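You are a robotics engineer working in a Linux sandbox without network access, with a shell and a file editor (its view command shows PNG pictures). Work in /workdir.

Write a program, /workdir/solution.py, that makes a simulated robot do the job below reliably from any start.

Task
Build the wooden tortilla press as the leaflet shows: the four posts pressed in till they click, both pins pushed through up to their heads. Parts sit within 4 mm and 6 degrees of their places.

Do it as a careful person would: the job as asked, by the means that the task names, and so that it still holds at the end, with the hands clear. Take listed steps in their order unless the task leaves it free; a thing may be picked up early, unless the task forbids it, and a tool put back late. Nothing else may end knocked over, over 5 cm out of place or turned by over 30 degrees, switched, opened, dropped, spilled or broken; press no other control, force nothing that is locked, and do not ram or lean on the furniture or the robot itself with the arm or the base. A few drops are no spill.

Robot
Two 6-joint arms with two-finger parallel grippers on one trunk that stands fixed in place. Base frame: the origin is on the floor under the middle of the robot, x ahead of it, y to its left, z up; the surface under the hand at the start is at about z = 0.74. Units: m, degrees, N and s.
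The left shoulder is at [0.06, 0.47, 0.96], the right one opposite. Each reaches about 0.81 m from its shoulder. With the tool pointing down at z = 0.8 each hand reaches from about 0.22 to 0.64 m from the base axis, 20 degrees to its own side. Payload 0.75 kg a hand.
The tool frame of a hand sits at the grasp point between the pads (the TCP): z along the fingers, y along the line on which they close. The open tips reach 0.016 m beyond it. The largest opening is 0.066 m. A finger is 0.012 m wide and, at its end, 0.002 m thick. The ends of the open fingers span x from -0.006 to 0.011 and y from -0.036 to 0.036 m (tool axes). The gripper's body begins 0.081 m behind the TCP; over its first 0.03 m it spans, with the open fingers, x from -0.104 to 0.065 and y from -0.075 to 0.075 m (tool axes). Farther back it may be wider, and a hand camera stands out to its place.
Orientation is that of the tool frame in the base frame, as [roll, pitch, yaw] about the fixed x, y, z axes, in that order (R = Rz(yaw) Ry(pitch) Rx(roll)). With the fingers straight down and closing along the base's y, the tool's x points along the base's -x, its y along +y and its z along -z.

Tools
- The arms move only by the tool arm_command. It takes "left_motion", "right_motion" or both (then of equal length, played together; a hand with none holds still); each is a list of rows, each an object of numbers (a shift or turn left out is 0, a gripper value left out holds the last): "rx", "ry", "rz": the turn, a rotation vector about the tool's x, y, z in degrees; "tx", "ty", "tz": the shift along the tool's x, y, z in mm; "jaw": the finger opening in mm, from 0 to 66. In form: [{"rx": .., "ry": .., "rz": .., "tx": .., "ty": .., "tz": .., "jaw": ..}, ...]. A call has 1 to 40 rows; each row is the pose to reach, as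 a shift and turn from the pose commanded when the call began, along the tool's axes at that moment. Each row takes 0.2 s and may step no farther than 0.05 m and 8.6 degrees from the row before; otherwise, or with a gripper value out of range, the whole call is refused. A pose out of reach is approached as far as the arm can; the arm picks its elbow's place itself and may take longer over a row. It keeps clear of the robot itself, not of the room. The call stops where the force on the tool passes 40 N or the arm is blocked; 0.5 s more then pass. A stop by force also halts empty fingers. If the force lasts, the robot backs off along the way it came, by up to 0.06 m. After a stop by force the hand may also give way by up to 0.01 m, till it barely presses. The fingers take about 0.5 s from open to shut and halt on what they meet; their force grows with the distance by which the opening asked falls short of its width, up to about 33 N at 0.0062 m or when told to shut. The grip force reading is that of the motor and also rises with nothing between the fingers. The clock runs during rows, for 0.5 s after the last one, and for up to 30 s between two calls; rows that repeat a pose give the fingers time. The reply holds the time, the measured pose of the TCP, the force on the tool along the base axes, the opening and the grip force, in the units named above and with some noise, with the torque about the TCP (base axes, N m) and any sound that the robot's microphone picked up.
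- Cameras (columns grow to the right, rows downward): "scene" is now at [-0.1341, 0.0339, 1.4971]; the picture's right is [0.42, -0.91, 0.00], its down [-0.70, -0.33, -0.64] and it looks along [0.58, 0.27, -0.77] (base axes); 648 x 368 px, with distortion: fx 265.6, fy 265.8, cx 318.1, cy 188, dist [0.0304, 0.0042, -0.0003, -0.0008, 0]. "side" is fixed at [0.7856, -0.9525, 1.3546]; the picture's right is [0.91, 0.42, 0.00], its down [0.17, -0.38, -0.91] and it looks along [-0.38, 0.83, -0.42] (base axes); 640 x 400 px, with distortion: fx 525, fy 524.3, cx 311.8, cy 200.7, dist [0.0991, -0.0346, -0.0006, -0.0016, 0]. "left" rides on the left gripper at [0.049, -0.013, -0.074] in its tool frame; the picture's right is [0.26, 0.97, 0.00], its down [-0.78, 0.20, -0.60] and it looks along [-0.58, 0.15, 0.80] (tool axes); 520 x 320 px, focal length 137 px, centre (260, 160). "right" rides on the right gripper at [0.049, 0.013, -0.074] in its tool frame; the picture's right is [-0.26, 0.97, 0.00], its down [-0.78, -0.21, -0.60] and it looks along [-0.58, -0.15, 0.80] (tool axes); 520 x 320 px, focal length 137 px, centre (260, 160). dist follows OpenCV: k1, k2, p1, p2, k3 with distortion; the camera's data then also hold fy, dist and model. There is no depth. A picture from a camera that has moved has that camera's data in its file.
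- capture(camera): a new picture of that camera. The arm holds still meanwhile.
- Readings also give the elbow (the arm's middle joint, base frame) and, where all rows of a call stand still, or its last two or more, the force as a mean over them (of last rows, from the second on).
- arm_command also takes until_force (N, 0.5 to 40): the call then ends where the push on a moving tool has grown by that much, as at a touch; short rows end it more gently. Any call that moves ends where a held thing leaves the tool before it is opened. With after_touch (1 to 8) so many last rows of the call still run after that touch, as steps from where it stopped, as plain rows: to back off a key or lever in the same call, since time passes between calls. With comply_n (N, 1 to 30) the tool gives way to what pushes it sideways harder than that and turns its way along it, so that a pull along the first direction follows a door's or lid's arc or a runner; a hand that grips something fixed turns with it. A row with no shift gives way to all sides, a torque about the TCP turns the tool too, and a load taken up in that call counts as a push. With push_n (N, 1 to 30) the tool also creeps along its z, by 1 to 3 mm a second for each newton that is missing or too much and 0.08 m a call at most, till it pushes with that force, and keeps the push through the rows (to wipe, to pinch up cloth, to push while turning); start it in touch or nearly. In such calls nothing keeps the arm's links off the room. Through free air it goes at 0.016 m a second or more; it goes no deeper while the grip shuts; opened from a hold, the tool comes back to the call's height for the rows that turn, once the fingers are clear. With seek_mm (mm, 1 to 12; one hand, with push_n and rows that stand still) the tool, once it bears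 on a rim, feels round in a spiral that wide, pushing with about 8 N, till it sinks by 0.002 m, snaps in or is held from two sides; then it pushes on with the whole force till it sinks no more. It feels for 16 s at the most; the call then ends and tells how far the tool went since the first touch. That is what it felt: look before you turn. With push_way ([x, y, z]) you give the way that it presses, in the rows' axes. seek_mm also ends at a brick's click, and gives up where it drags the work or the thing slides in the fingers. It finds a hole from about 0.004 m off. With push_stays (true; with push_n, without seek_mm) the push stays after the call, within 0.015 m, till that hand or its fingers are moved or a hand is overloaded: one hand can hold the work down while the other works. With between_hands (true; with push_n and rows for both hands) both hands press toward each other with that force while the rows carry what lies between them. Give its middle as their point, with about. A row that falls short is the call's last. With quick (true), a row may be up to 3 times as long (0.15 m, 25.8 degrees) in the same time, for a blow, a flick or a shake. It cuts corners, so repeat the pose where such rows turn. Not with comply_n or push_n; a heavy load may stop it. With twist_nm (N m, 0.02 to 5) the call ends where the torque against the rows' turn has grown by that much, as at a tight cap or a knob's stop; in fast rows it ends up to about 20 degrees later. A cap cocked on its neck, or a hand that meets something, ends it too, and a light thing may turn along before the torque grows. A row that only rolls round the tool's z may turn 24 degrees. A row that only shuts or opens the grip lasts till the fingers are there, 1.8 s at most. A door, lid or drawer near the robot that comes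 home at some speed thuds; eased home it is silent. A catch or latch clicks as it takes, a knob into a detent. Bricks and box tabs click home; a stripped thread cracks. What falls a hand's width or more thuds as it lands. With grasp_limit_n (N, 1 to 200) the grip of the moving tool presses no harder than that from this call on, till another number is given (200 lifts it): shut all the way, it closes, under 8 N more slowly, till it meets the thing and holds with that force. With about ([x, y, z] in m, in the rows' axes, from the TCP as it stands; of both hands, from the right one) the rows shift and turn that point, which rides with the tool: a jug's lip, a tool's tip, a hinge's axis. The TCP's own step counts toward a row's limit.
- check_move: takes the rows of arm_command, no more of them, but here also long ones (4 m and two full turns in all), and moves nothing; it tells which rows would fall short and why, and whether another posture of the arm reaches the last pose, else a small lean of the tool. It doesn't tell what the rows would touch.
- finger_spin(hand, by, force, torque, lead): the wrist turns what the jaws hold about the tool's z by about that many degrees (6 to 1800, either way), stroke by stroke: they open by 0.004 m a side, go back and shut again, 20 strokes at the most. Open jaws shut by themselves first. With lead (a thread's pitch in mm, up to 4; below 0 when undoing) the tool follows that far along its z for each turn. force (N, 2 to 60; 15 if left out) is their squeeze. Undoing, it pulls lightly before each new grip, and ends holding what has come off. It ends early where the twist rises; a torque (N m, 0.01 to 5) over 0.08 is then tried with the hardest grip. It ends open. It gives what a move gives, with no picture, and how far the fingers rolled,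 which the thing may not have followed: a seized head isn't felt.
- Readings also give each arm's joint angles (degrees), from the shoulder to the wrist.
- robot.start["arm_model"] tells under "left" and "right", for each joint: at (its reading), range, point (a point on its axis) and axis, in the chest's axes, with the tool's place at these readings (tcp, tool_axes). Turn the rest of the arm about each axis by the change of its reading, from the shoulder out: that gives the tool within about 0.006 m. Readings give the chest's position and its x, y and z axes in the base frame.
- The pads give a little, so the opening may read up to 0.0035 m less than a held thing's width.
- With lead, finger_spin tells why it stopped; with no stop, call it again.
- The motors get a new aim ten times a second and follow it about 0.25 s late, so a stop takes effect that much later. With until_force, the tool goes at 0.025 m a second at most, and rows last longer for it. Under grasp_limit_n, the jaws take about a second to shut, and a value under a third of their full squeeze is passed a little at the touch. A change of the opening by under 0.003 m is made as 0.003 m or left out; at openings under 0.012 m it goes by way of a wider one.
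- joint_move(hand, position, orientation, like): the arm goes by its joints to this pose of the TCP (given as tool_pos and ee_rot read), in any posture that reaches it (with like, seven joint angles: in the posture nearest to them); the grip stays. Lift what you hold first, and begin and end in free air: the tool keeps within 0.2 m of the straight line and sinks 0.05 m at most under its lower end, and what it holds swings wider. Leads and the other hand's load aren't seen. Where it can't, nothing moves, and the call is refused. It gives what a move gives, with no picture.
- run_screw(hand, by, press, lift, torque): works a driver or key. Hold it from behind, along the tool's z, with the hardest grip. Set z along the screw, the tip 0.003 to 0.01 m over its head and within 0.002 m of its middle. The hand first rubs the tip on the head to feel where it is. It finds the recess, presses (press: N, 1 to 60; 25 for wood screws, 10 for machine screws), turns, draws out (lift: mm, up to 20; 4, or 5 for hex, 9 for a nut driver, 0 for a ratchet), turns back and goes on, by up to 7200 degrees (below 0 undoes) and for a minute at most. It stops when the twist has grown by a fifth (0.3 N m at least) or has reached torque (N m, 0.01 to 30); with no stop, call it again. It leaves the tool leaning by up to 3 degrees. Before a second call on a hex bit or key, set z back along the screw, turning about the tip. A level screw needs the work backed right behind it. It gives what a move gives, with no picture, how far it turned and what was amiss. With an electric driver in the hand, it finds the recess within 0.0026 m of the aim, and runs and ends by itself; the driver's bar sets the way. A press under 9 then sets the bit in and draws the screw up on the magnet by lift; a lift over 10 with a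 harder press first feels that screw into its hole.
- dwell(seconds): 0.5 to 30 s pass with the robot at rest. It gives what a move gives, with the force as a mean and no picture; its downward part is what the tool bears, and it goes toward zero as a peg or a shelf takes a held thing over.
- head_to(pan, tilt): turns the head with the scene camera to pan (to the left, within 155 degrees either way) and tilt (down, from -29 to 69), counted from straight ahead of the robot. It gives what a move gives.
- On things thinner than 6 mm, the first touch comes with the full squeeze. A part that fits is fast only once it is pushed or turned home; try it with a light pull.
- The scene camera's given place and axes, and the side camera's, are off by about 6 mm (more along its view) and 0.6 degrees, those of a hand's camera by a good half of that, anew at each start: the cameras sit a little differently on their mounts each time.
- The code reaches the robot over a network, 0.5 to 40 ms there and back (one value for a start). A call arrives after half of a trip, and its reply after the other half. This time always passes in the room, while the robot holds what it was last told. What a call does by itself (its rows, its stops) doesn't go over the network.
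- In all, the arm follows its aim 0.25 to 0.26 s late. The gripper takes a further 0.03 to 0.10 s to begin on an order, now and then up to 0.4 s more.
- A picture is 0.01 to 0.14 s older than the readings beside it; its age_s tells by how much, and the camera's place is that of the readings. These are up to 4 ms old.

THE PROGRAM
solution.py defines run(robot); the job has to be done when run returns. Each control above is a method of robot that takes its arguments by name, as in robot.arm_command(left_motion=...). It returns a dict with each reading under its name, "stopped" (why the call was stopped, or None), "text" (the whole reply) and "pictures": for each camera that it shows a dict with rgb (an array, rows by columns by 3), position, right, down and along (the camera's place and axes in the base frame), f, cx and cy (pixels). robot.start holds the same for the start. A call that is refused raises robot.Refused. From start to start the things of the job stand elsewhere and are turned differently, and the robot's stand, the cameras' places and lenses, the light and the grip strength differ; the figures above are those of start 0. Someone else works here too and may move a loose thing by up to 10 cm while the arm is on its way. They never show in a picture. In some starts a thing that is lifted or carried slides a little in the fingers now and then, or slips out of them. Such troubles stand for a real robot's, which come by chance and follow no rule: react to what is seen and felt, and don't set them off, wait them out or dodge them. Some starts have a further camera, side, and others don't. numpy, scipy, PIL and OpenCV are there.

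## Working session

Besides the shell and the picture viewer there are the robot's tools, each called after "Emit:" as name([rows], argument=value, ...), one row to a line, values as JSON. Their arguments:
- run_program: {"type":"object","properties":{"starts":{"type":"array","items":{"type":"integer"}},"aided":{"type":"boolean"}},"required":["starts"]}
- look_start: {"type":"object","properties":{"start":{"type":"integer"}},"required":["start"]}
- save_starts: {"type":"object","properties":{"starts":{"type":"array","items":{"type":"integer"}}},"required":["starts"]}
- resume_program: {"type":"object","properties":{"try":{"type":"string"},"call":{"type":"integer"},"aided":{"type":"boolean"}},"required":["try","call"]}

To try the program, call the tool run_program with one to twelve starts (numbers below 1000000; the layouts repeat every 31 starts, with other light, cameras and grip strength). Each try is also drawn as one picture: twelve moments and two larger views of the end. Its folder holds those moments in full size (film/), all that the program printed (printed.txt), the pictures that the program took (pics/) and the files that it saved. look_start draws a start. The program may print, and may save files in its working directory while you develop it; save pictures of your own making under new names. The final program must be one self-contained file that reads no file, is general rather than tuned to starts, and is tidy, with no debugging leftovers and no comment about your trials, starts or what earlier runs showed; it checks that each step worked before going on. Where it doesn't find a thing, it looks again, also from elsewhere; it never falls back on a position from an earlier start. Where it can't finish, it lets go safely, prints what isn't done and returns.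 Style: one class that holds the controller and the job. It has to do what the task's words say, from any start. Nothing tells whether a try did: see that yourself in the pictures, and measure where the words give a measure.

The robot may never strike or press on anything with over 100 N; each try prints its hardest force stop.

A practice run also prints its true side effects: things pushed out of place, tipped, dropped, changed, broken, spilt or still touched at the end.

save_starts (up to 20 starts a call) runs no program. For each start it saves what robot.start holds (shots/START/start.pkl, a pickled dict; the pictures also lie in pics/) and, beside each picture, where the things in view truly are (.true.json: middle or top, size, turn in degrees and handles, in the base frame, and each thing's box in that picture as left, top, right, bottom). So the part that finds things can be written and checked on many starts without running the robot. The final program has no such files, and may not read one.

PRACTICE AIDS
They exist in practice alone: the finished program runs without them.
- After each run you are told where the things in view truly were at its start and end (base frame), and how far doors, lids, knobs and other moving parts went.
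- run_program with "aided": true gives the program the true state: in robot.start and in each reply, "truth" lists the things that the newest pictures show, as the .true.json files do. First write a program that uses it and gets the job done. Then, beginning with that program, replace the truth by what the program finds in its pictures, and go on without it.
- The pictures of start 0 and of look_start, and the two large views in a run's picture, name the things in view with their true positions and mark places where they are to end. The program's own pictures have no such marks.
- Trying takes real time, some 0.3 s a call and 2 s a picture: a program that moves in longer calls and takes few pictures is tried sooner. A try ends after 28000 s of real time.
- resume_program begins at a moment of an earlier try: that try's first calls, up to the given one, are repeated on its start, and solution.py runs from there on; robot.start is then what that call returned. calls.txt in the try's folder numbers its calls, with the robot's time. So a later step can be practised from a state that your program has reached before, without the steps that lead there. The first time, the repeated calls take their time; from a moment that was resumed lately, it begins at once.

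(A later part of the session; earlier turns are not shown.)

Emit:
run_program(starts=[2,4,5,6,10,15,17,20,21,24,25,27], aided=true)

```text
start 2: the program ran to its end; ended at 140 s after 65 calls; force stops 0; side effects: none; picture: runs/016_start2/film.png
truly, at the start (base frame, m): press base middle [0.334, 0.203, 0.751], turned -90.0 degrees; top plate middle [0.28, 0.506, 0.763], turned -98.0 degrees; pressure block middle [0.509, 0.143, 0.757], turned -77.0 degrees; press lever middle [0.445, 0.536, 0.752], turned -108.0 degrees; steel pin middle [0.266, -0.006, 0.764], turned -96.0 degrees; steel pin middle [0.258, -0.078, 0.764], turned -96.0 degrees; short post middle [0.502, 0.237, 0.747], turned -83.0 degrees; short post middle [0.565, -0.09, 0.747], turned 13.0 degrees; tall post middle [0.276, -0.182, 0.747], turned -132.0 degrees; tall post middle [0.418, 0.047, 0.747], turned 83.0 degrees; slotted board middle [0.42, -0.09, 0.75], turned -90.0 degrees; pin rest middle [0.267, -0.043, 0.752], turned -96.0 degrees; leaflet middle [0.685, 0.2, 0.873], turned -97.0 degrees
truly, at the end (base frame, m): press base middle [0.334, 0.203, 0.751], turned -90.0 degrees; top plate middle [0.28, 0.506, 0.763], turned -98.0 degrees; pressure block middle [0.459, 0.161, 0.755], turned -69.0 degrees; press lever middle [0.445, 0.536, 0.752], turned -108.0 degrees; steel pin middle [0.266, -0.006, 0.764], turned -96.0 degrees; steel pin middle [0.258, -0.078, 0.764], turned -96.0 degrees; short post middle [0.502, 0.237, 0.747], turned -83.0 degrees; short post middle [0.541, -0.1, 0.755], turned -35.0 degrees; tall post middle [0.276, -0.182, 0.747], turned -132.0 degrees; tall post middle [0.493, 0.045, 0.747], turned 83.0 degrees; pin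 rest middle [0.267, -0.043, 0.752], turned -96.0 degrees; slotted board middle [0.42, -0.09, 0.75], turned -90.0 degrees; leaflet middle [0.685, 0.2, 0.873], turned -97.0 degrees

start 4: the program ran to its end; ended at 154 s after 75 calls; force stops 0; side effects: none; picture: runs/016_start4/film.png
truly, at the start (base frame, m): press base middle [0.4, 0.055, 0.751], turned -90.0 degrees; top plate middle [0.377, 0.414, 0.763], turned 175.0 degrees; pressure block middle [0.7, -0.331, 0.757], turned 146.0 degrees; press lever middle [0.615, 0.356, 0.752], turned 64.0 degrees; steel pin middle [0.285, -0.172, 0.764], turned -95.0 degrees; steel pin middle [0.279, -0.244, 0.764], turned -95.0 degrees; short post middle [0.584, 0.147, 0.747], turned 136.0 degrees; short post middle [0.579, -0.385, 0.747], turned -102.0 degrees; tall post middle [0.405, -0.374, 0.747], turned -24.0 degrees; tall post middle [0.433, -0.207, 0.747], turned 3.0 degrees; slotted board middle [0.52, -0.24, 0.75], turned -90.0 degrees; pin rest middle [0.287, -0.209, 0.752], turned -95.0 degrees; leaflet middle [0.743, -0.025, 0.873], turned -94.0 degrees
truly, at the end (base frame, m): press base middle [0.394, 0.06, 0.751], turned -91.0 degrees; top plate middle [0.377, 0.414, 0.763], turned 175.0 degrees; pressure block middle [0.703, -0.327, 0.754], turned 132.0 degrees; press lever middle [0.615, 0.356, 0.752], turned 64.0 degrees; steel pin middle [0.285, -0.172, 0.764], turned -95.0 degrees; steel pin middle [0.279, -0.244, 0.764], turned -95.0 degrees; short post middle [0.587, 0.129, 0.747], turned 112.0 degrees; short post middle [0.579, -0.385, 0.747], turned -102.0 degrees; tall post middle [0.405, -0.374, 0.747], turned -24.0 degrees; tall post middle [0.422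, -0.218, 0.747], turned 3.0 degrees; pin rest middle [0.287, -0.209, 0.752], turned -95.0 degrees; slotted board middle [0.52, -0.24, 0.75], turned -90.0 degrees; leaflet middle [0.743, -0.025, 0.873], turned -94.0 degrees

start 5: the program ran to its end; ended at 153 s after 66 calls; force stops 0; side effects: none; picture: runs/016_start5/film.png
truly, at the start (base frame, m): press base middle [0.361, 0.235, 0.751], turned -100.0 degrees; top plate middle [0.289, 0.522, 0.763], turned -88.0 degrees; pressure block middle [0.449, -0.255, 0.757], turned 12.0 degrees; press lever middle [0.562, 0.519, 0.752], turned -125.0 degrees; steel pin middle [0.287, -0.04, 0.764], turned -95.0 degrees; steel pin middle [0.281, -0.112, 0.764], turned -95.0 degrees; short post middle [0.237, -0.189, 0.747], turned -86.0 degrees; short post middle [0.535, -0.237, 0.747], turned 158.0 degrees; tall post middle [0.567, -0.005, 0.747], turned 173.0 degrees; tall post middle [0.503, 0.05, 0.747], turned -68.0 degrees; slotted board middle [0.47, -0.09, 0.75], turned -90.0 degrees; pin rest middle [0.289, -0.076, 0.752], turned -95.0 degrees
truly, at the end (base frame, m): press base middle [0.361, 0.235, 0.751], turned -100.0 degrees; top plate middle [0.289, 0.522, 0.763], turned -88.0 degrees; pressure block middle [0.449, -0.255, 0.757], turned 12.0 degrees; press lever middle [0.562, 0.519, 0.752], turned -125.0 degrees; steel pin middle [0.287, -0.04, 0.764], turned -95.0 degrees; steel pin middle [0.281, -0.112, 0.764], turned -95.0 degrees; short post middle [0.237, -0.189, 0.747], turned -86.0 degrees; short post middle [0.535, -0.237, 0.747], turned 158.0 degrees; tall post middle [0.578, -0.089, 0.747], turned 173.0 degrees; tall post middle [0.504, 0.051, 0.747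], turned -69.0 degrees; pin rest middle [0.289, -0.076, 0.752], turned -95.0 degrees; slotted board middle [0.47, -0.09, 0.75], turned -90.0 degrees; leaflet middle [0.724, 0.161, 0.873], turned -93.0 degrees

start 6: the program ran to its end; ended at 178 s after 90 calls; force stops 0; side effects: none; picture: runs/016_start6/film.png
truly, at the start (base frame, m): press base middle [0.446, 0.178, 0.751], turned 90.0 degrees; top plate middle [0.368, 0.468, 0.763], turned -107.0 degrees; pressure block middle [0.583, 0.038, 0.757], turned -91.0 degrees; press lever middle [0.631, 0.412, 0.752], turned -146.0 degrees; steel pin middle [0.282, -0.064, 0.764], turned -86.0 degrees; steel pin middle [0.287, -0.136, 0.764], turned -86.0 degrees; short post middle [0.28, 0.171, 0.747], turned 26.0 degrees; short post middle [0.616, -0.112, 0.747], turned 175.0 degrees; tall post middle [0.614, 0.145, 0.747], turned 171.0 degrees; tall post middle [0.38, -0.228, 0.747], turned 162.0 degrees; pin rest middle [0.29, -0.1, 0.752], turned -86.0 degrees; slotted board middle [0.52, -0.14, 0.75], turned -90.0 degrees
truly, at the end (base frame, m): press base middle [0.444, 0.179, 0.751], turned 91.0 degrees; top plate middle [0.368, 0.468, 0.763], turned -107.0 degrees; pressure block middle [0.574, 0.047, 0.755], turned -132.0 degrees; press lever middle [0.631, 0.412, 0.752], turned -146.0 degrees; steel pin middle [0.282, -0.064, 0.764], turned -86.0 degrees; steel pin middle [0.287, -0.136, 0.764], turned -86.0 degrees; short post middle [0.274, 0.093, 0.747], turned 25.0 degrees; short post middle [0.614, -0.123, 0.747], turned 176.0 degrees; tall post middle [0.582, 0.226, 0.747], turned 171.0 degrees; tall post middle [0.38, -0.228, 0.747], turned 162.0 degrees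; pin rest middle [0.29, -0.1, 0.752], turned -86.0 degrees; slotted board middle [0.52, -0.14, 0.75], turned -90.0 degrees; leaflet middle [0.756, 0.091, 0.873], turned -89.0 degrees

start 10: the program ran to its end; ended at 91 s after 44 calls; force stops 0; side effects: none; picture: runs/016_start10/film.png
truly, at the start (base frame, m): press base middle [0.437, 0.165, 0.751], turned 5.0 degrees; top plate middle [0.427, 0.447, 0.763], turned -91.0 degrees; pressure block middle [0.559, 0.027, 0.757], turned 174.0 degrees; press lever middle [0.642, 0.44, 0.752], turned 115.0 degrees; steel pin middle [0.272, -0.173, 0.764], turned -87.0 degrees; steel pin middle [0.276, -0.245, 0.764], turned -87.0 degrees; short post middle [0.439, -0.048, 0.747], turned -48.0 degrees; short post middle [0.241, 0.057, 0.747], turned -58.0 degrees; tall post middle [0.346, -0.052, 0.747], turned -146.0 degrees; tall post middle [0.445, -0.004, 0.747], turned 116.0 degrees; pin rest middle [0.279, -0.209, 0.752], turned -87.0 degrees; slotted board middle [0.47, -0.19, 0.75], turned -90.0 degrees; leaflet middle [0.734, 0.072, 0.873], turned -86.0 degrees
truly, at the end (base frame, m): press base middle [0.437, 0.165, 0.751], turned 5.0 degrees; top plate middle [0.427, 0.447, 0.763], turned -91.0 degrees; pressure block middle [0.559, 0.027, 0.757], turned 174.0 degrees; press lever middle [0.642, 0.44, 0.752], turned 115.0 degrees; steel pin middle [0.272, -0.173, 0.764], turned -87.0 degrees; steel pin middle [0.276, -0.245, 0.764], turned -87.0 degrees; short post middle [0.44, -0.049, 0.747], turned -48.0 degrees; short post middle [0.241, 0.057, 0.747], turned -58.0 degrees; tall post middle [0.346, -0.052, 0.747], turned -146.0 degrees; tall post middle [0.445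, -0.004, 0.747], turned 116.0 degrees; pin rest middle [0.279, -0.209, 0.752], turned -87.0 degrees; slotted board middle [0.469, -0.194, 0.75], turned -90.0 degrees; leaflet middle [0.734, 0.072, 0.873], turned -86.0 degrees

start 15: the program ran to its end; ended at 96 s after 39 calls; force stops 0; side effects: none; picture: runs/016_start15/film.png
truly, at the start (base frame, m): press base middle [0.387, 0.191, 0.751], turned -89.0 degrees; top plate middle [0.374, 0.47, 0.763], turned -73.0 degrees; pressure block middle [0.626, -0.234, 0.757], turned -139.0 degrees; press lever middle [0.577, 0.521, 0.752], turned 84.0 degrees; steel pin middle [0.311, -0.013, 0.764], turned -69.0 degrees; steel pin middle [0.336, -0.08, 0.764], turned -69.0 degrees; short post middle [0.568, 0.247, 0.747], turned -72.0 degrees; short post middle [0.598, -0.019, 0.747], turned 176.0 degrees; tall post middle [0.506, -0.271, 0.747], turned -139.0 degrees; tall post middle [0.343, -0.194, 0.747], turned -132.0 degrees; pin rest middle [0.328, -0.044, 0.752], turned -69.0 degrees; slotted board middle [0.52, -0.09, 0.75], turned -90.0 degrees; leaflet middle [0.769, 0.166, 0.873], turned -85.0 degrees
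truly, at the end (base frame, m): press base middle [0.387, 0.191, 0.751], turned -89.0 degrees; top plate middle [0.374, 0.47, 0.763], turned -73.0 degrees; pressure block middle [0.626, -0.234, 0.757], turned -139.0 degrees; press lever middle [0.577, 0.521, 0.752], turned 84.0 degrees; steel pin middle [0.311, -0.013, 0.764], turned -69.0 degrees; steel pin middle [0.336, -0.08, 0.764], turned -69.0 degrees; short post middle [0.568, 0.247, 0.747], turned -72.0 degrees; short post middle [0.598, -0.019, 0.747], turned 176.0 degrees; tall post middle [0.506, -0.271, 0.747], turned -139.0 degrees; tall post middle [0.343, -0.194, 0.747], turned -132.0 degrees; pin rest middle [0.328, -0.044, 0.752], turned -69.0 degrees; slotted board middle [0.52, -0.09, 0.75], turned -90.0 degrees; leaflet middle [0.769, 0.166, 0.873], turned -85.0 degrees

start 17: the program ran to its end; ended at 133 s after 68 calls; force stops 0; side effects: none; picture: runs/016_start17/film.png
truly, at the start (base frame, m): press base middle [0.429, 0.159, 0.751], turned 144.0 degrees; top plate middle [0.355, 0.458, 0.763], turned -103.0 degrees; pressure block middle [0.655, -0.21, 0.757], turned 111.0 degrees; press lever middle [0.674, 0.498, 0.752], turned -24.0 degrees; steel pin middle [0.331, -0.091, 0.764], turned -75.0 degrees; steel pin middle [0.35, -0.16, 0.764], turned -75.0 degrees; short post middle [0.442, -0.074, 0.747], turned 178.0 degrees; short post middle [0.608, -0.089, 0.747], turned -17.0 degrees; tall post middle [0.387, -0.309, 0.747], turned 113.0 degrees; tall post middle [0.373, -0.208, 0.755], turned 114.0 degrees; pin rest middle [0.345, -0.124, 0.752], turned -75.0 degrees; slotted board middle [0.52, -0.14, 0.75], turned -90.0 degrees
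truly, at the end (base frame, m): press base middle [0.429, 0.159, 0.751], turned 144.0 degrees; top plate middle [0.355, 0.458, 0.763], turned -103.0 degrees; pressure block middle [0.653, -0.215, 0.754], turned 112.0 degrees; press lever middle [0.674, 0.498, 0.752], turned -24.0 degrees; steel pin middle [0.331, -0.091, 0.764], turned -75.0 degrees; steel pin middle [0.35, -0.16, 0.764], turned -75.0 degrees; short post middle [0.401, -0.069, 0.755], turned -140.0 degrees; short post middle [0.66, -0.08, 0.747], turned -20.0 degrees; tall post middle [0.387, -0.309, 0.747], turned 113.0 degrees; tall post middle [0.373, -0.208, 0.755], turned 114.0 degrees; pin rest middle [0.345, -0.124, 0.752], turned -75.0 degrees; slotted board middle [0.52, -0.14, 0.75], turned -90.0 degrees

start 20: the program ran to its end; ended at 161 s after 92 calls; force stops 0; side effects: none; picture: runs/016_start20/film.png
truly, at the start (base frame, m): press base middle [0.471, 0.28, 0.751], turned 9.0 degrees; top plate middle [0.382, 0.558, 0.763], turned -83.0 degrees; pressure block middle [0.44, -0.108, 0.76], turned -7.0 degrees; press lever middle [0.546, 0.666, 0.752], turned 100.0 degrees; steel pin middle [0.33, -0.019, 0.764], turned -106.0 degrees; steel pin middle [0.311, -0.088, 0.764], turned -106.0 degrees; short post middle [0.532, 0.114, 0.747], turned 177.0 degrees; short post middle [0.368, 0.095, 0.747], turned -101.0 degrees; tall post middle [0.331, 0.133, 0.747], turned 79.0 degrees; tall post middle [0.6, 0.117, 0.747], turned 132.0 degrees; pin rest middle [0.325, -0.055, 0.752], turned -106.0 degrees; slotted board middle [0.52, -0.04, 0.75], turned -90.0 degrees; leaflet middle [0.784, 0.261, 0.873], turned -88.0 degrees
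truly, at the end (base frame, m): press base middle [0.471, 0.28, 0.751], turned 9.0 degrees; top plate middle [0.382, 0.558, 0.763], turned -83.0 degrees; pressure block middle [0.44, -0.108, 0.76], turned -7.0 degrees; press lever middle [0.546, 0.666, 0.752], turned 100.0 degrees; steel pin middle [0.33, -0.019, 0.764], turned -106.0 degrees; steel pin middle [0.311, -0.088, 0.764], turned -106.0 degrees; short post middle [0.532, 0.114, 0.747], turned 177.0 degrees; short post middle [0.35, 0.082, 0.747], turned -110.0 degrees; tall post middle [0.331, 0.133, 0.747], turned 79.0 degrees; tall post middle [0.601, 0.118, 0.747], turned 131.0 degrees; pin rest middle [0.325, -0.055, 0.752], turned -106.0 degrees; slotted board middle [0.52, -0.04, 0.75], turned -90.0 degrees

start 21: the program ran to its end; ended at 283 s after 142 calls; force stops 0; side effects: none; picture: runs/016_start21/film.png
truly, at the start (base frame, m): press base middle [0.44, 0.2, 0.751], turned -90.0 degrees; top plate middle [0.403, 0.487, 0.763], turned 77.0 degrees; pressure block middle [0.575, -0.185, 0.759], turned -9.0 degrees; press lever middle [0.584, 0.292, 0.752], turned 80.0 degrees; steel pin middle [0.283, -0.051, 0.764], turned -87.0 degrees; steel pin middle [0.287, -0.122, 0.764], turned -87.0 degrees; short post middle [0.312, 0.276, 0.747], turned -80.0 degrees; short post middle [0.604, -0.006, 0.747], turned -117.0 degrees; tall post middle [0.604, 0.094, 0.747], turned -5.0 degrees; tall post middle [0.615, -0.08, 0.747], turned -9.0 degrees; pin rest middle [0.29, -0.086, 0.752], turned -87.0 degrees; slotted board middle [0.487, -0.071, 0.75], turned -89.0 degrees
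truly, at the end (base frame, m): press base middle [0.44, 0.2, 0.751], turned -90.0 degrees; top plate middle [0.403, 0.487, 0.763], turned 77.0 degrees; pressure block middle [0.568, -0.187, 0.76], turned -8.0 degrees; press lever middle [0.584, 0.292, 0.752], turned 80.0 degrees; steel pin middle [0.283, -0.051, 0.764], turned -87.0 degrees; steel pin middle [0.287, -0.122, 0.764], turned -87.0 degrees; short post middle [0.312, 0.276, 0.747], turned -80.0 degrees; short post middle [0.562, 0.096, 0.747], turned -163.0 degrees; tall post middle [0.691, -0.191, 0.747], turned -1.0 degrees; tall post middle [0.615, -0.293, 0.747], turned -10.0 degrees; pin rest middle [0.29, -0.086, 0.752], turned -87.0 degrees; slotted board middle [0.487, -0.071, 0.75], turned -89.0 degrees; leaflet middle [0.778, 0.146, 0.873], turned -90.0 degrees

start 24: the program ran to its end; ended at 119 s after 50 calls; force stops 0; side effects: none; picture: runs/016_start24/film.png
truly, at the start (base frame, m): press base middle [0.339, 0.256, 0.751], turned 2.0 degrees; top plate middle [0.312, 0.633, 0.763], turned 67.0 degrees; pressure block middle [0.519, -0.161, 0.757], turned 170.0 degrees; press lever middle [0.501, 0.512, 0.752], turned 75.0 degrees; steel pin middle [0.255, 0.076, 0.764], turned -71.0 degrees; steel pin middle [0.278, 0.008, 0.764], turned -71.0 degrees; short post middle [0.516, 0.215, 0.747], turned 170.0 degrees; short post middle [0.213, -0.017, 0.747], turned -22.0 degrees; tall post middle [0.513, 0.073, 0.747], turned 25.0 degrees; tall post middle [0.349, -0.189, 0.747], turned -17.0 degrees; slotted board middle [0.42, 0.01, 0.75], turned -90.0 degrees; pin rest middle [0.271, 0.043, 0.752], turned -71.0 degrees; leaflet middle [0.679,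 0.309, 0.873], turned -93.0 degrees
truly, at the end (base frame, m): press base middle [0.339, 0.256, 0.751], turned 2.0 degrees; top plate middle [0.312, 0.633, 0.763], turned 67.0 degrees; pressure block middle [0.519, -0.161, 0.757], turned 170.0 degrees; press lever middle [0.501, 0.512, 0.752], turned 75.0 degrees; steel pin middle [0.255, 0.076, 0.764], turned -71.0 degrees; steel pin middle [0.278, 0.008, 0.764], turned -71.0 degrees; short post middle [0.516, 0.215, 0.747], turned 170.0 degrees; short post middle [0.213, -0.017, 0.747], turned -22.0 degrees; tall post middle [0.513, 0.073, 0.747], turned 25.0 degrees; tall post middle [0.349, -0.189, 0.747], turned -17.0 degrees; pin rest middle [0.271, 0.043, 0.752], turned -71.0 degrees; slotted board middle [0.42, 0.01, 0.75], turned -90.0 degrees

start 25: the program ran to its end; ended at 140 s after 65 calls; force stops 0; side effects: none; picture: runs/016_start25/film.png
truly, at the start (base frame, m): press base middle [0.448, 0.122, 0.751], turned 87.0 degrees; top plate middle [0.424, 0.486, 0.763], turned 102.0 degrees; pressure block middle [0.378, -0.308, 0.757], turned 63.0 degrees; press lever middle [0.626, 0.414, 0.752], turned 71.0 degrees; steel pin middle [0.37, -0.132, 0.764], turned -84.0 degrees; steel pin middle [0.378, -0.203, 0.764], turned -84.0 degrees; short post middle [0.458, -0.203, 0.747], turned 141.0 degrees; short post middle [0.66, -0.109, 0.747], turned -26.0 degrees; tall post middle [0.475, -0.392, 0.747], turned 97.0 degrees; tall post middle [0.606, 0.073, 0.747], turned 166.0 degrees; pin rest middle [0.379, -0.167, 0.752], turned -84.0 degrees; slotted board middle [0.57, -0.19, 0.75], turned -90.0 degrees
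truly, at the end (base frame, m): press base middle [0.448, 0.122, 0.751], turned 87.0 degrees; top plate middle [0.424, 0.486, 0.763], turned 102.0 degrees; pressure block middle [0.378, -0.308, 0.757], turned 63.0 degrees; press lever middle [0.626, 0.414, 0.752], turned 71.0 degrees; steel pin middle [0.37, -0.132, 0.764], turned -84.0 degrees; steel pin middle [0.378, -0.203, 0.764], turned -84.0 degrees; short post middle [0.458, -0.203, 0.747], turned 141.0 degrees; short post middle [0.702, -0.163, 0.747], turned 107.0 degrees; tall post middle [0.475, -0.392, 0.747], turned 97.0 degrees; tall post middle [0.571, 0.187, 0.747], turned 166.0 degrees; pin rest middle [0.379, -0.167, 0.752], turned -84.0 degrees; slotted board middle [0.567, -0.194, 0.75], turned -92.0 degrees; leaflet middle [0.841, 0.134, 0.873], turned -96.0 degrees

start 27: the program ran to its end; ended at 134 s after 59 calls; force stops 0; side effects: none; picture: runs/016_start27/film.png
truly, at the start (base frame, m): press base middle [0.39, 0.307, 0.751], turned -3.0 degrees; top plate middle [0.355, 0.535, 0.763], turned 79.0 degrees; pressure block middle [0.478, 0.118, 0.757], turned 9.0 degrees; press lever middle [0.559, 0.567, 0.752], turned -89.0 degrees; steel pin middle [0.282, 0.028, 0.764], turned -88.0 degrees; steel pin middle [0.284, -0.043, 0.764], turned -88.0 degrees; short post middle [0.258, -0.154, 0.747], turned 52.0 degrees; short post middle [0.359, 0.159, 0.747], turned -105.0 degrees; tall post middle [0.382, -0.022, 0.747], turned -1.0 degrees; tall post middle [0.586, -0.066, 0.747], turned -175.0 degrees; pin rest middle [0.288, -0.007, 0.752], turned -88.0 degrees; slotted board middle [0.47, -0.04, 0.75], turned -90.0 degrees; leaflet middle [0.709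, 0.29, 0.873], turned -86.0 degrees
truly, at the end (base frame, m): press base middle [0.39, 0.307, 0.751], turned -3.0 degrees; top plate middle [0.355, 0.535, 0.763], turned 79.0 degrees; pressure block middle [0.478, 0.118, 0.757], turned 9.0 degrees; press lever middle [0.559, 0.567, 0.752], turned -89.0 degrees; steel pin middle [0.282, 0.028, 0.764], turned -88.0 degrees; steel pin middle [0.284, -0.043, 0.764], turned -88.0 degrees; short post middle [0.258, -0.154, 0.747], turned 52.0 degrees; short post middle [0.359, 0.159, 0.747], turned -105.0 degrees; tall post middle [0.375, -0.014, 0.747], turned -1.0 degrees; tall post middle [0.575, -0.082, 0.747], turned -168.0 degrees; pin rest middle [0.288, -0.007, 0.752], turned -88.0 degrees; slotted board middle [0.47, -0.04, 0.75], turned -90.0 degrees; leaflet middle [0.709, 0.29, 0.873], turned -86.0 degrees
```

```bash
cd /workdir; for s in 2 4 5 6 10 15 17 20 21 24 25 27; do echo "== $s"; grep -E "DRAG|RESULT|SETBACK|Error|!!" runs/016_start$s/log.txt | cut -c1-190; done; grep -A14 DRAG runs/016_start4/log.txt | head -16 | cut -c1-170
```

```text
== 2
 20    47 DRAG short post right by [-36.5 -47.6   0. ] tilt 15 xz -0.0 true ([0.565, -0.09, 0.747], 13.0, 90)
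 32    64 RESULT short post asked [-36.5 -47.6] got [-24. -10.   8.] yaw -48.0 tilt 90 seen False err (np.float64(41.49790359113203), np.float64(47.75439841575937))
 35    88 DRAG tall post left by [80.  0.  0.] tilt 8 xz 0.1 true ([0.418, 0.047, 0.747], 83.0, 90)
 51   110 RESULT tall post asked [80.  0.] got [75. -2.  0.] yaw 0.0 tilt 90 seen True err (np.float64(0.706305809522024), np.float64(0.5272170646522315))
== 4
 20    46 DRAG short post left by [ -51.8 -193.2    0. ] tilt 37 xz 0.3 true ([0.584, 0.147, 0.747], 136.0, 90)
 34    69 RESULT short post asked [ -51.8 -193.2] got [  3. -18.   0.] yaw -24.0 tilt 90 seen False err (np.float64(185.4079075935905), np.float64(24.37554370857215))
 37    94 DRAG tall post right by [-14.1 -14.1   0. ] tilt 0 xz 0.0 true ([0.433, -0.207, 0.747], 3.0, 90)
 49   105 RESULT tall post asked [-14.1 -14.1] got [-11. -11.   0.] yaw 0.0 tilt 90 seen True err (np.float64(0.5686797686537872), np.float64(1.2485464652723552))
 51   119 DRAG block right by [-14.1 -14.1   0. ] tilt 23 xz -0.0 true ([0.7, -0.331, 0.757], 146.0, 0)
 62   134 RESULT block asked [-14.1 -14.1] got [ 3.  4. -3.] yaw -14.0 tilt 46 seen False err (np.float64(35.58477609371405), np.float64(46.65345242148494))
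== 5
 20    62 DRAG tall post left by [-10.4  38.6   0. ] tilt 8 xz 0.1 true ([0.503, 0.05, 0.747], -68.0, 90)
 35    82 RESULT tall post asked [-10.4  38.6] got [1. 1. 0.] yaw -1.0 tilt 90 seen False err (np.float64(45.698295799616666), np.float64(1.5084124109024695))
 38    96 DRAG tall post right by [ 13.1 -99.1   0. ] tilt 37 xz -0.0 true ([0.567, -0.005, 0.747], 173.0, 90)
 51   119 RESULT tall post asked [ 13.1 -99.1] got [ 11. -84.   0.] yaw 0.0 tilt 90 seen True err (np.float64(0.6684974879544444), np.float64(0.7065675737996102))
== 6
 20    44 DRAG short post left by [-13.1 -99.1   0. ] tilt 0 xz 0.0 true ([0.28, 0.171, 0.747], 26.0, 90)
 31    58 RESULT short post asked [-13.1 -99.1] got [ -6. -78.   0.] yaw -1.0 tilt 90 seen True err (np.float64(1.186514129846818), np.float64(1.0028031859576734))
 34    71 DRAG short post right by [  -0. -180.    0.] tilt 23 xz -0.0 true ([0.616, -0.112, 0.747], 175.0, 90)
 48    93 RESULT short post asked [  -0. -180.] got [ -2. -11.   0.] yaw 1.0 tilt 90 seen False err (np.float64(156.13162740982256), np.float64(2.3642992331500055))
 51   114 DRAG tall post left by [-38.3  92.4   0. ] tilt 23 xz 0.0 true ([0.614, 0.145, 0.747], 171.0, 90)
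 63   131 RESULT tall post asked [-38.3  92.4] got [-32.  81.   0.] yaw 0.0 tilt 90 seen True err (np.float64(1.417197514262229), np.float64(0.8687957602980998))
 65   141 DRAG block left by [-13.1  99.1   0. ] tilt 30 xz 0.0 true ([0.583, 0.038, 0.757], -91.0, 0)
 77   157 RESULT block asked [-13.1  99.1] got [-9.  9. -2.] yaw -41.0 tilt 90 seen False err (np.float64(98.0747214129465), np.float64(96.5146100247425))
== 10
 20    43 DRAG short post right by [79.3 10.4  0. ] tilt 15 xz -0.0 true ([0.439, -0.048, 0.747], -48.0, 90)
 32    58 RESULT short post asked [79.3 10.4] got [ 1. -1.  0.] yaw 0.0 tilt 90 seen False err (np.float64(72.12576244018777), np.float64(2.9505396257780285))
== 15
 20    50 DRAG short post right by [ 100.  -173.2    0. ] tilt 38 xz -0.3 true ([0.598, -0.019, 0.747], 176.0, 90)
 22    54    SETBACK in press_on : short post not where expected
 22    54    SETBACK in drag : short post not where expected
 22    54 SETBACK short post not where expected
 26    58 RESULT short post asked [ 100.  -173.2] got [0. 0. 0.] yaw 0.0 tilt 90 seen False err (np.float64(1.1277306687991513), np.float64(0.15783832465348224))
== 17
 20    44 DRAG short post right by [-42.4  42.4   0. ] tilt 0 xz 0.0 true ([0.442, -0.074, 0.747], 178.0, 90)
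 31    56 RESULT short post asked [-42.4  42.4] got [-41.   5.   8.] yaw -318.0 tilt 90 seen False err (np.float64(39.775099069710414), np.float64(42.20649084864804))
 33    63 DRAG short post right by [  5.2 -19.3   0. ] tilt 23 xz 0.0 true ([0.608, -0.089, 0.747], -17.0, 90)
 35    67    SETBACK in press_on : short post not where expected
 35    67    SETBACK in drag : short post not where expected
 35    67 SETBACK short post not where expected
 39    71 RESULT short post asked [  5.2 -19.3] got [52.  9.  0.] yaw -3.0 tilt 90 seen False err (np.float64(51.70036065784542), np.float64(1.9945290356876189))
 41    90 DRAG block right by [ -53.6 -129.3    0. ] tilt 23 xz -0.0 true ([0.655, -0.21, 0.757], 111.0, 0)
 55   114 RESULT block asked [ -53.6 -129.3] got [-2. -5. -3.] yaw 1.0 tilt 46 seen False err (np.float64(138.99972863698144), np.float64(45.727398706696896))
== 20
 20    45 DRAG short post left by [-92.4 -38.3   0. ] tilt 0 xz 0.0 true ([0.368, 0.095, 0.747], -101.0, 90)
 34    61 RESULT short post asked [-92.4 -38.3] got [-18. -13.   0.] yaw -9.0 tilt 90 seen False err (np.float64(82.31597976086316), np.float64(9.149041002236803))
 36    80 DRAG tall post left by [24.4 31.7  0. ] tilt 23 xz 0.0 true ([0.6, 0.117, 0.747], 132.0, 90)
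 50    98 RESULT tall post asked [24.4 31.7] got [14. 19.  0.] yaw 1.0 tilt 90 seen True err (np.float64(1.4030500115298152), np.float64(1.5047021015467579))
 52   102 DRAG tall post left by [-2.6 19.8  0. ] tilt 23 xz 0.0 true ([0.614, 0.136, 0.747], 133.0, 90)
 64   114 RESULT tall post asked [-2.6 19.8] got [0. 1. 0.] yaw 0.0 tilt 90 seen True err (np.float64(1.384048520516256), np.float64(1.8636605464091334))
 66   118 DRAG tall post left by [-12.2 -15.9   0. ] tilt 23 xz 0.0 true ([0.614, 0.137, 0.747], 133.0, 90)
 79   132 RESULT tall post asked [-12.2 -15.9] got [-13. -19.   0.] yaw -2.0 tilt 90 seen True err (np.float64(1.4978730881485984), np.float64(1.9389670186059074))
== 21
 21    47 DRAG short post left by [-30.6  73.9   0. ] tilt 45 xz -0.4 true ([0.604, -0.006, 0.747], -117.0, 90)
 33    66 RESULT short post asked [-30.6  73.9] got [-23.  60.   0.] yaw -14.0 tilt 90 seen True err (np.float64(0.6737935179655499), np.float64(1.82958714935472))
 35    72 DRAG short post left by [-15.5  58.    0. ] tilt 23 xz 0.2 true ([0.581, 0.054, 0.747], -131.0, 90)
 47    92 RESULT short post asked [-15.5  58. ] got [-12.  47.   0.] yaw -8.0 tilt 90 seen True err (np.float64(1.296684147467247), np.float64(0.7270607884475903))
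 50   119 DRAG tall post right by [ 20.7 -77.3   0. ] tilt 30 xz -0.0 true ([0.615, -0.08, 0.747], -9.0, 90)
 64   138 RESULT tall post asked [ 20.7 -77.3] got [ 17. -60.   0.] yaw -1.0 tilt 90 seen True err (np.float64(0.47424062684982493), np.float64(1.4687671728730067))
 66   148 DRAG tall post right by [ -23.5 -178.5    0. ] tilt 23 xz -0.3 true ([0.632, -0.14, 0.747], -10.0, 90)
 79   169 RESULT tall post asked [ -23.5 -178.5] got [ -17. -153.    0.] yaw 0.0 tilt 90 seen True err (np.float64(2.467503254773105), np.float64(1.0756468738782916))
 81   178 DRAG tall post left by [ -31.1 -115.9    0. ] tilt 37 xz -0.0 true ([0.612, 0.114, 0.747], 2.0, 90)
 94   198 RESULT tall post asked [ -31.1 -115.9] got [ -33. -109.    0.] yaw -2.0 tilt 90 seen True err (np.float64(1.3829278314542564), np.float64(0.8076573489056097))
 97   209 DRAG tall post right by [  -0. -120.    0.] tilt 38 xz 0.0 true ([0.579, 0.005, 0.747], 0.0, 90)
112   230 RESULT tall post asked [  -0. -120.] got [  1. -82.   0.] yaw 0.0 tilt 90 seen True err (np.float64(0.2791132922161741), np.float64(1.0116276093322227))
114   236 DRAG tall post right by [ 113.1 -113.1    0. ] tilt 38 xz -0.3 true ([0.58, -0.077, 0.747], 0.0, 90)
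128   255 RESULT tall post asked [ 113.1 -113.1] got [ 111. -114.    0.] yaw -1.0 tilt 90 seen True err (np.float64(2.4302668761038086), np.float64(1.3292401459775471))
== 24
 21    47 DRAG short post right by [ 38.3 -92.4   0. ] tilt 0 xz 0.0 true ([0.213, -0.017, 0.747], -22.0, 90)
 37    72 RESULT short post asked [ 38.3 -92.4] got [0. 0. 0.] yaw 0.0 tilt 90 seen False err (np.float64(106.96074644413622), np.float64(0.3188478462685733))
== 25
 20    43 DRAG short post right by [  20.9 -158.6    0. ] tilt 37 xz -0.0 true ([0.66, -0.109, 0.747], -26.0, 90)
 34    66 RESULT short post asked [  20.9 -158.6] got [ 42. -54.   0.] yaw 133.0 tilt 90 seen False err (np.float64(100.44833067942895), np.float64(46.41720435108379))
 38    88 DRAG tall post left by [-41.4 154.5   0. ] tilt 30 xz -0.0 true ([0.606, 0.073, 0.747], 166.0, 90)
 52   111 RESULT tall post asked [-41.4 154.5] got [-35. 114.   0.] yaw 0.0 tilt 90 seen True err (np.float64(1.5233558572314325), np.float64(2.104709077813038))
== 27
 20    60 DRAG tall post right by [-12.2  15.9   0. ] tilt 0 xz 0.0 true ([0.382, -0.022, 0.747], -1.0, 90)
 31    72 RESULT tall post asked [-12.2  15.9] got [-7.  8.  0.] yaw 0.0 tilt 90 seen True err (np.float64(0.5287702222947903), np.float64(1.591008340298821))
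 33    83 DRAG tall post right by [-25.9 -96.6   0. ] tilt 23 xz 0.0 true ([0.586, -0.066, 0.747], -175.0, 90)
 46   102 RESULT tall post asked [-25.9 -96.6] got [-11. -16.   0.] yaw 7.0 tilt 90 seen False err (np.float64(78.91554655122945), np.float64(6.799588958170959))
 20    46 DRAG short post left by [ -51.8 -193.2    0. ] tilt 37 xz 0.3 true ([0.584, 0.147, 0.747], 136.0, 90)
 20    46 drag short post 
 20    46 press_on  short post 
 22    51   look left *short_post:0.74/112(0.7mm 0.4d)
 24    53   settle 1 calls miss [1.  0.1 0.7] [-0.2  0.2 -0.2]
 25    54    glide push [-0. -0. -2.] miss [-0.1 -1.   2. ] F [-2.5 -0.8  7.3]
 26    56    glide push [-0.  -0.  -5.1] miss [-0.1  0.1  0. ] F [ 1.2 -3.7  9. ]
 28    62    glide push [-0.3 -1.  -5.1] miss [  1.6  15.  -13.7] F [-0.8  3.6  2.5]
 29    64    glide push [-0.5 -2.  -5.1] miss [-18.6  -5.9 -13.1] F [ 0.5 -0.5  1. ]
 30    65    glide push [-0.  -0.  -2.6] miss [-6.1 -3.6 -0.2] F [-3.1  2.1  3.4]
 34    69   look left base:0.05/184 *short_post:0.01/124(0.1mm 0.1d)
 34    69 RESULT short post asked [ -51.8 -193.2] got [  3. -18.   0.] yaw -24.0 tilt 90 seen False err (np.float64(185.4079075935905), np.float64(24.37554370857215))
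 37    94   look right *tall_post:0.96/148(0.6mm 0.1d) base:0.11/155
 37    94 DRAG tall post right by [-14.1 -14.1   0. ] tilt 0 xz 0.0 true ([0.433, -0.207, 0.747], 3.0, 90)
 37    94 drag tall post 
 37    94 press_on  tall post 
```

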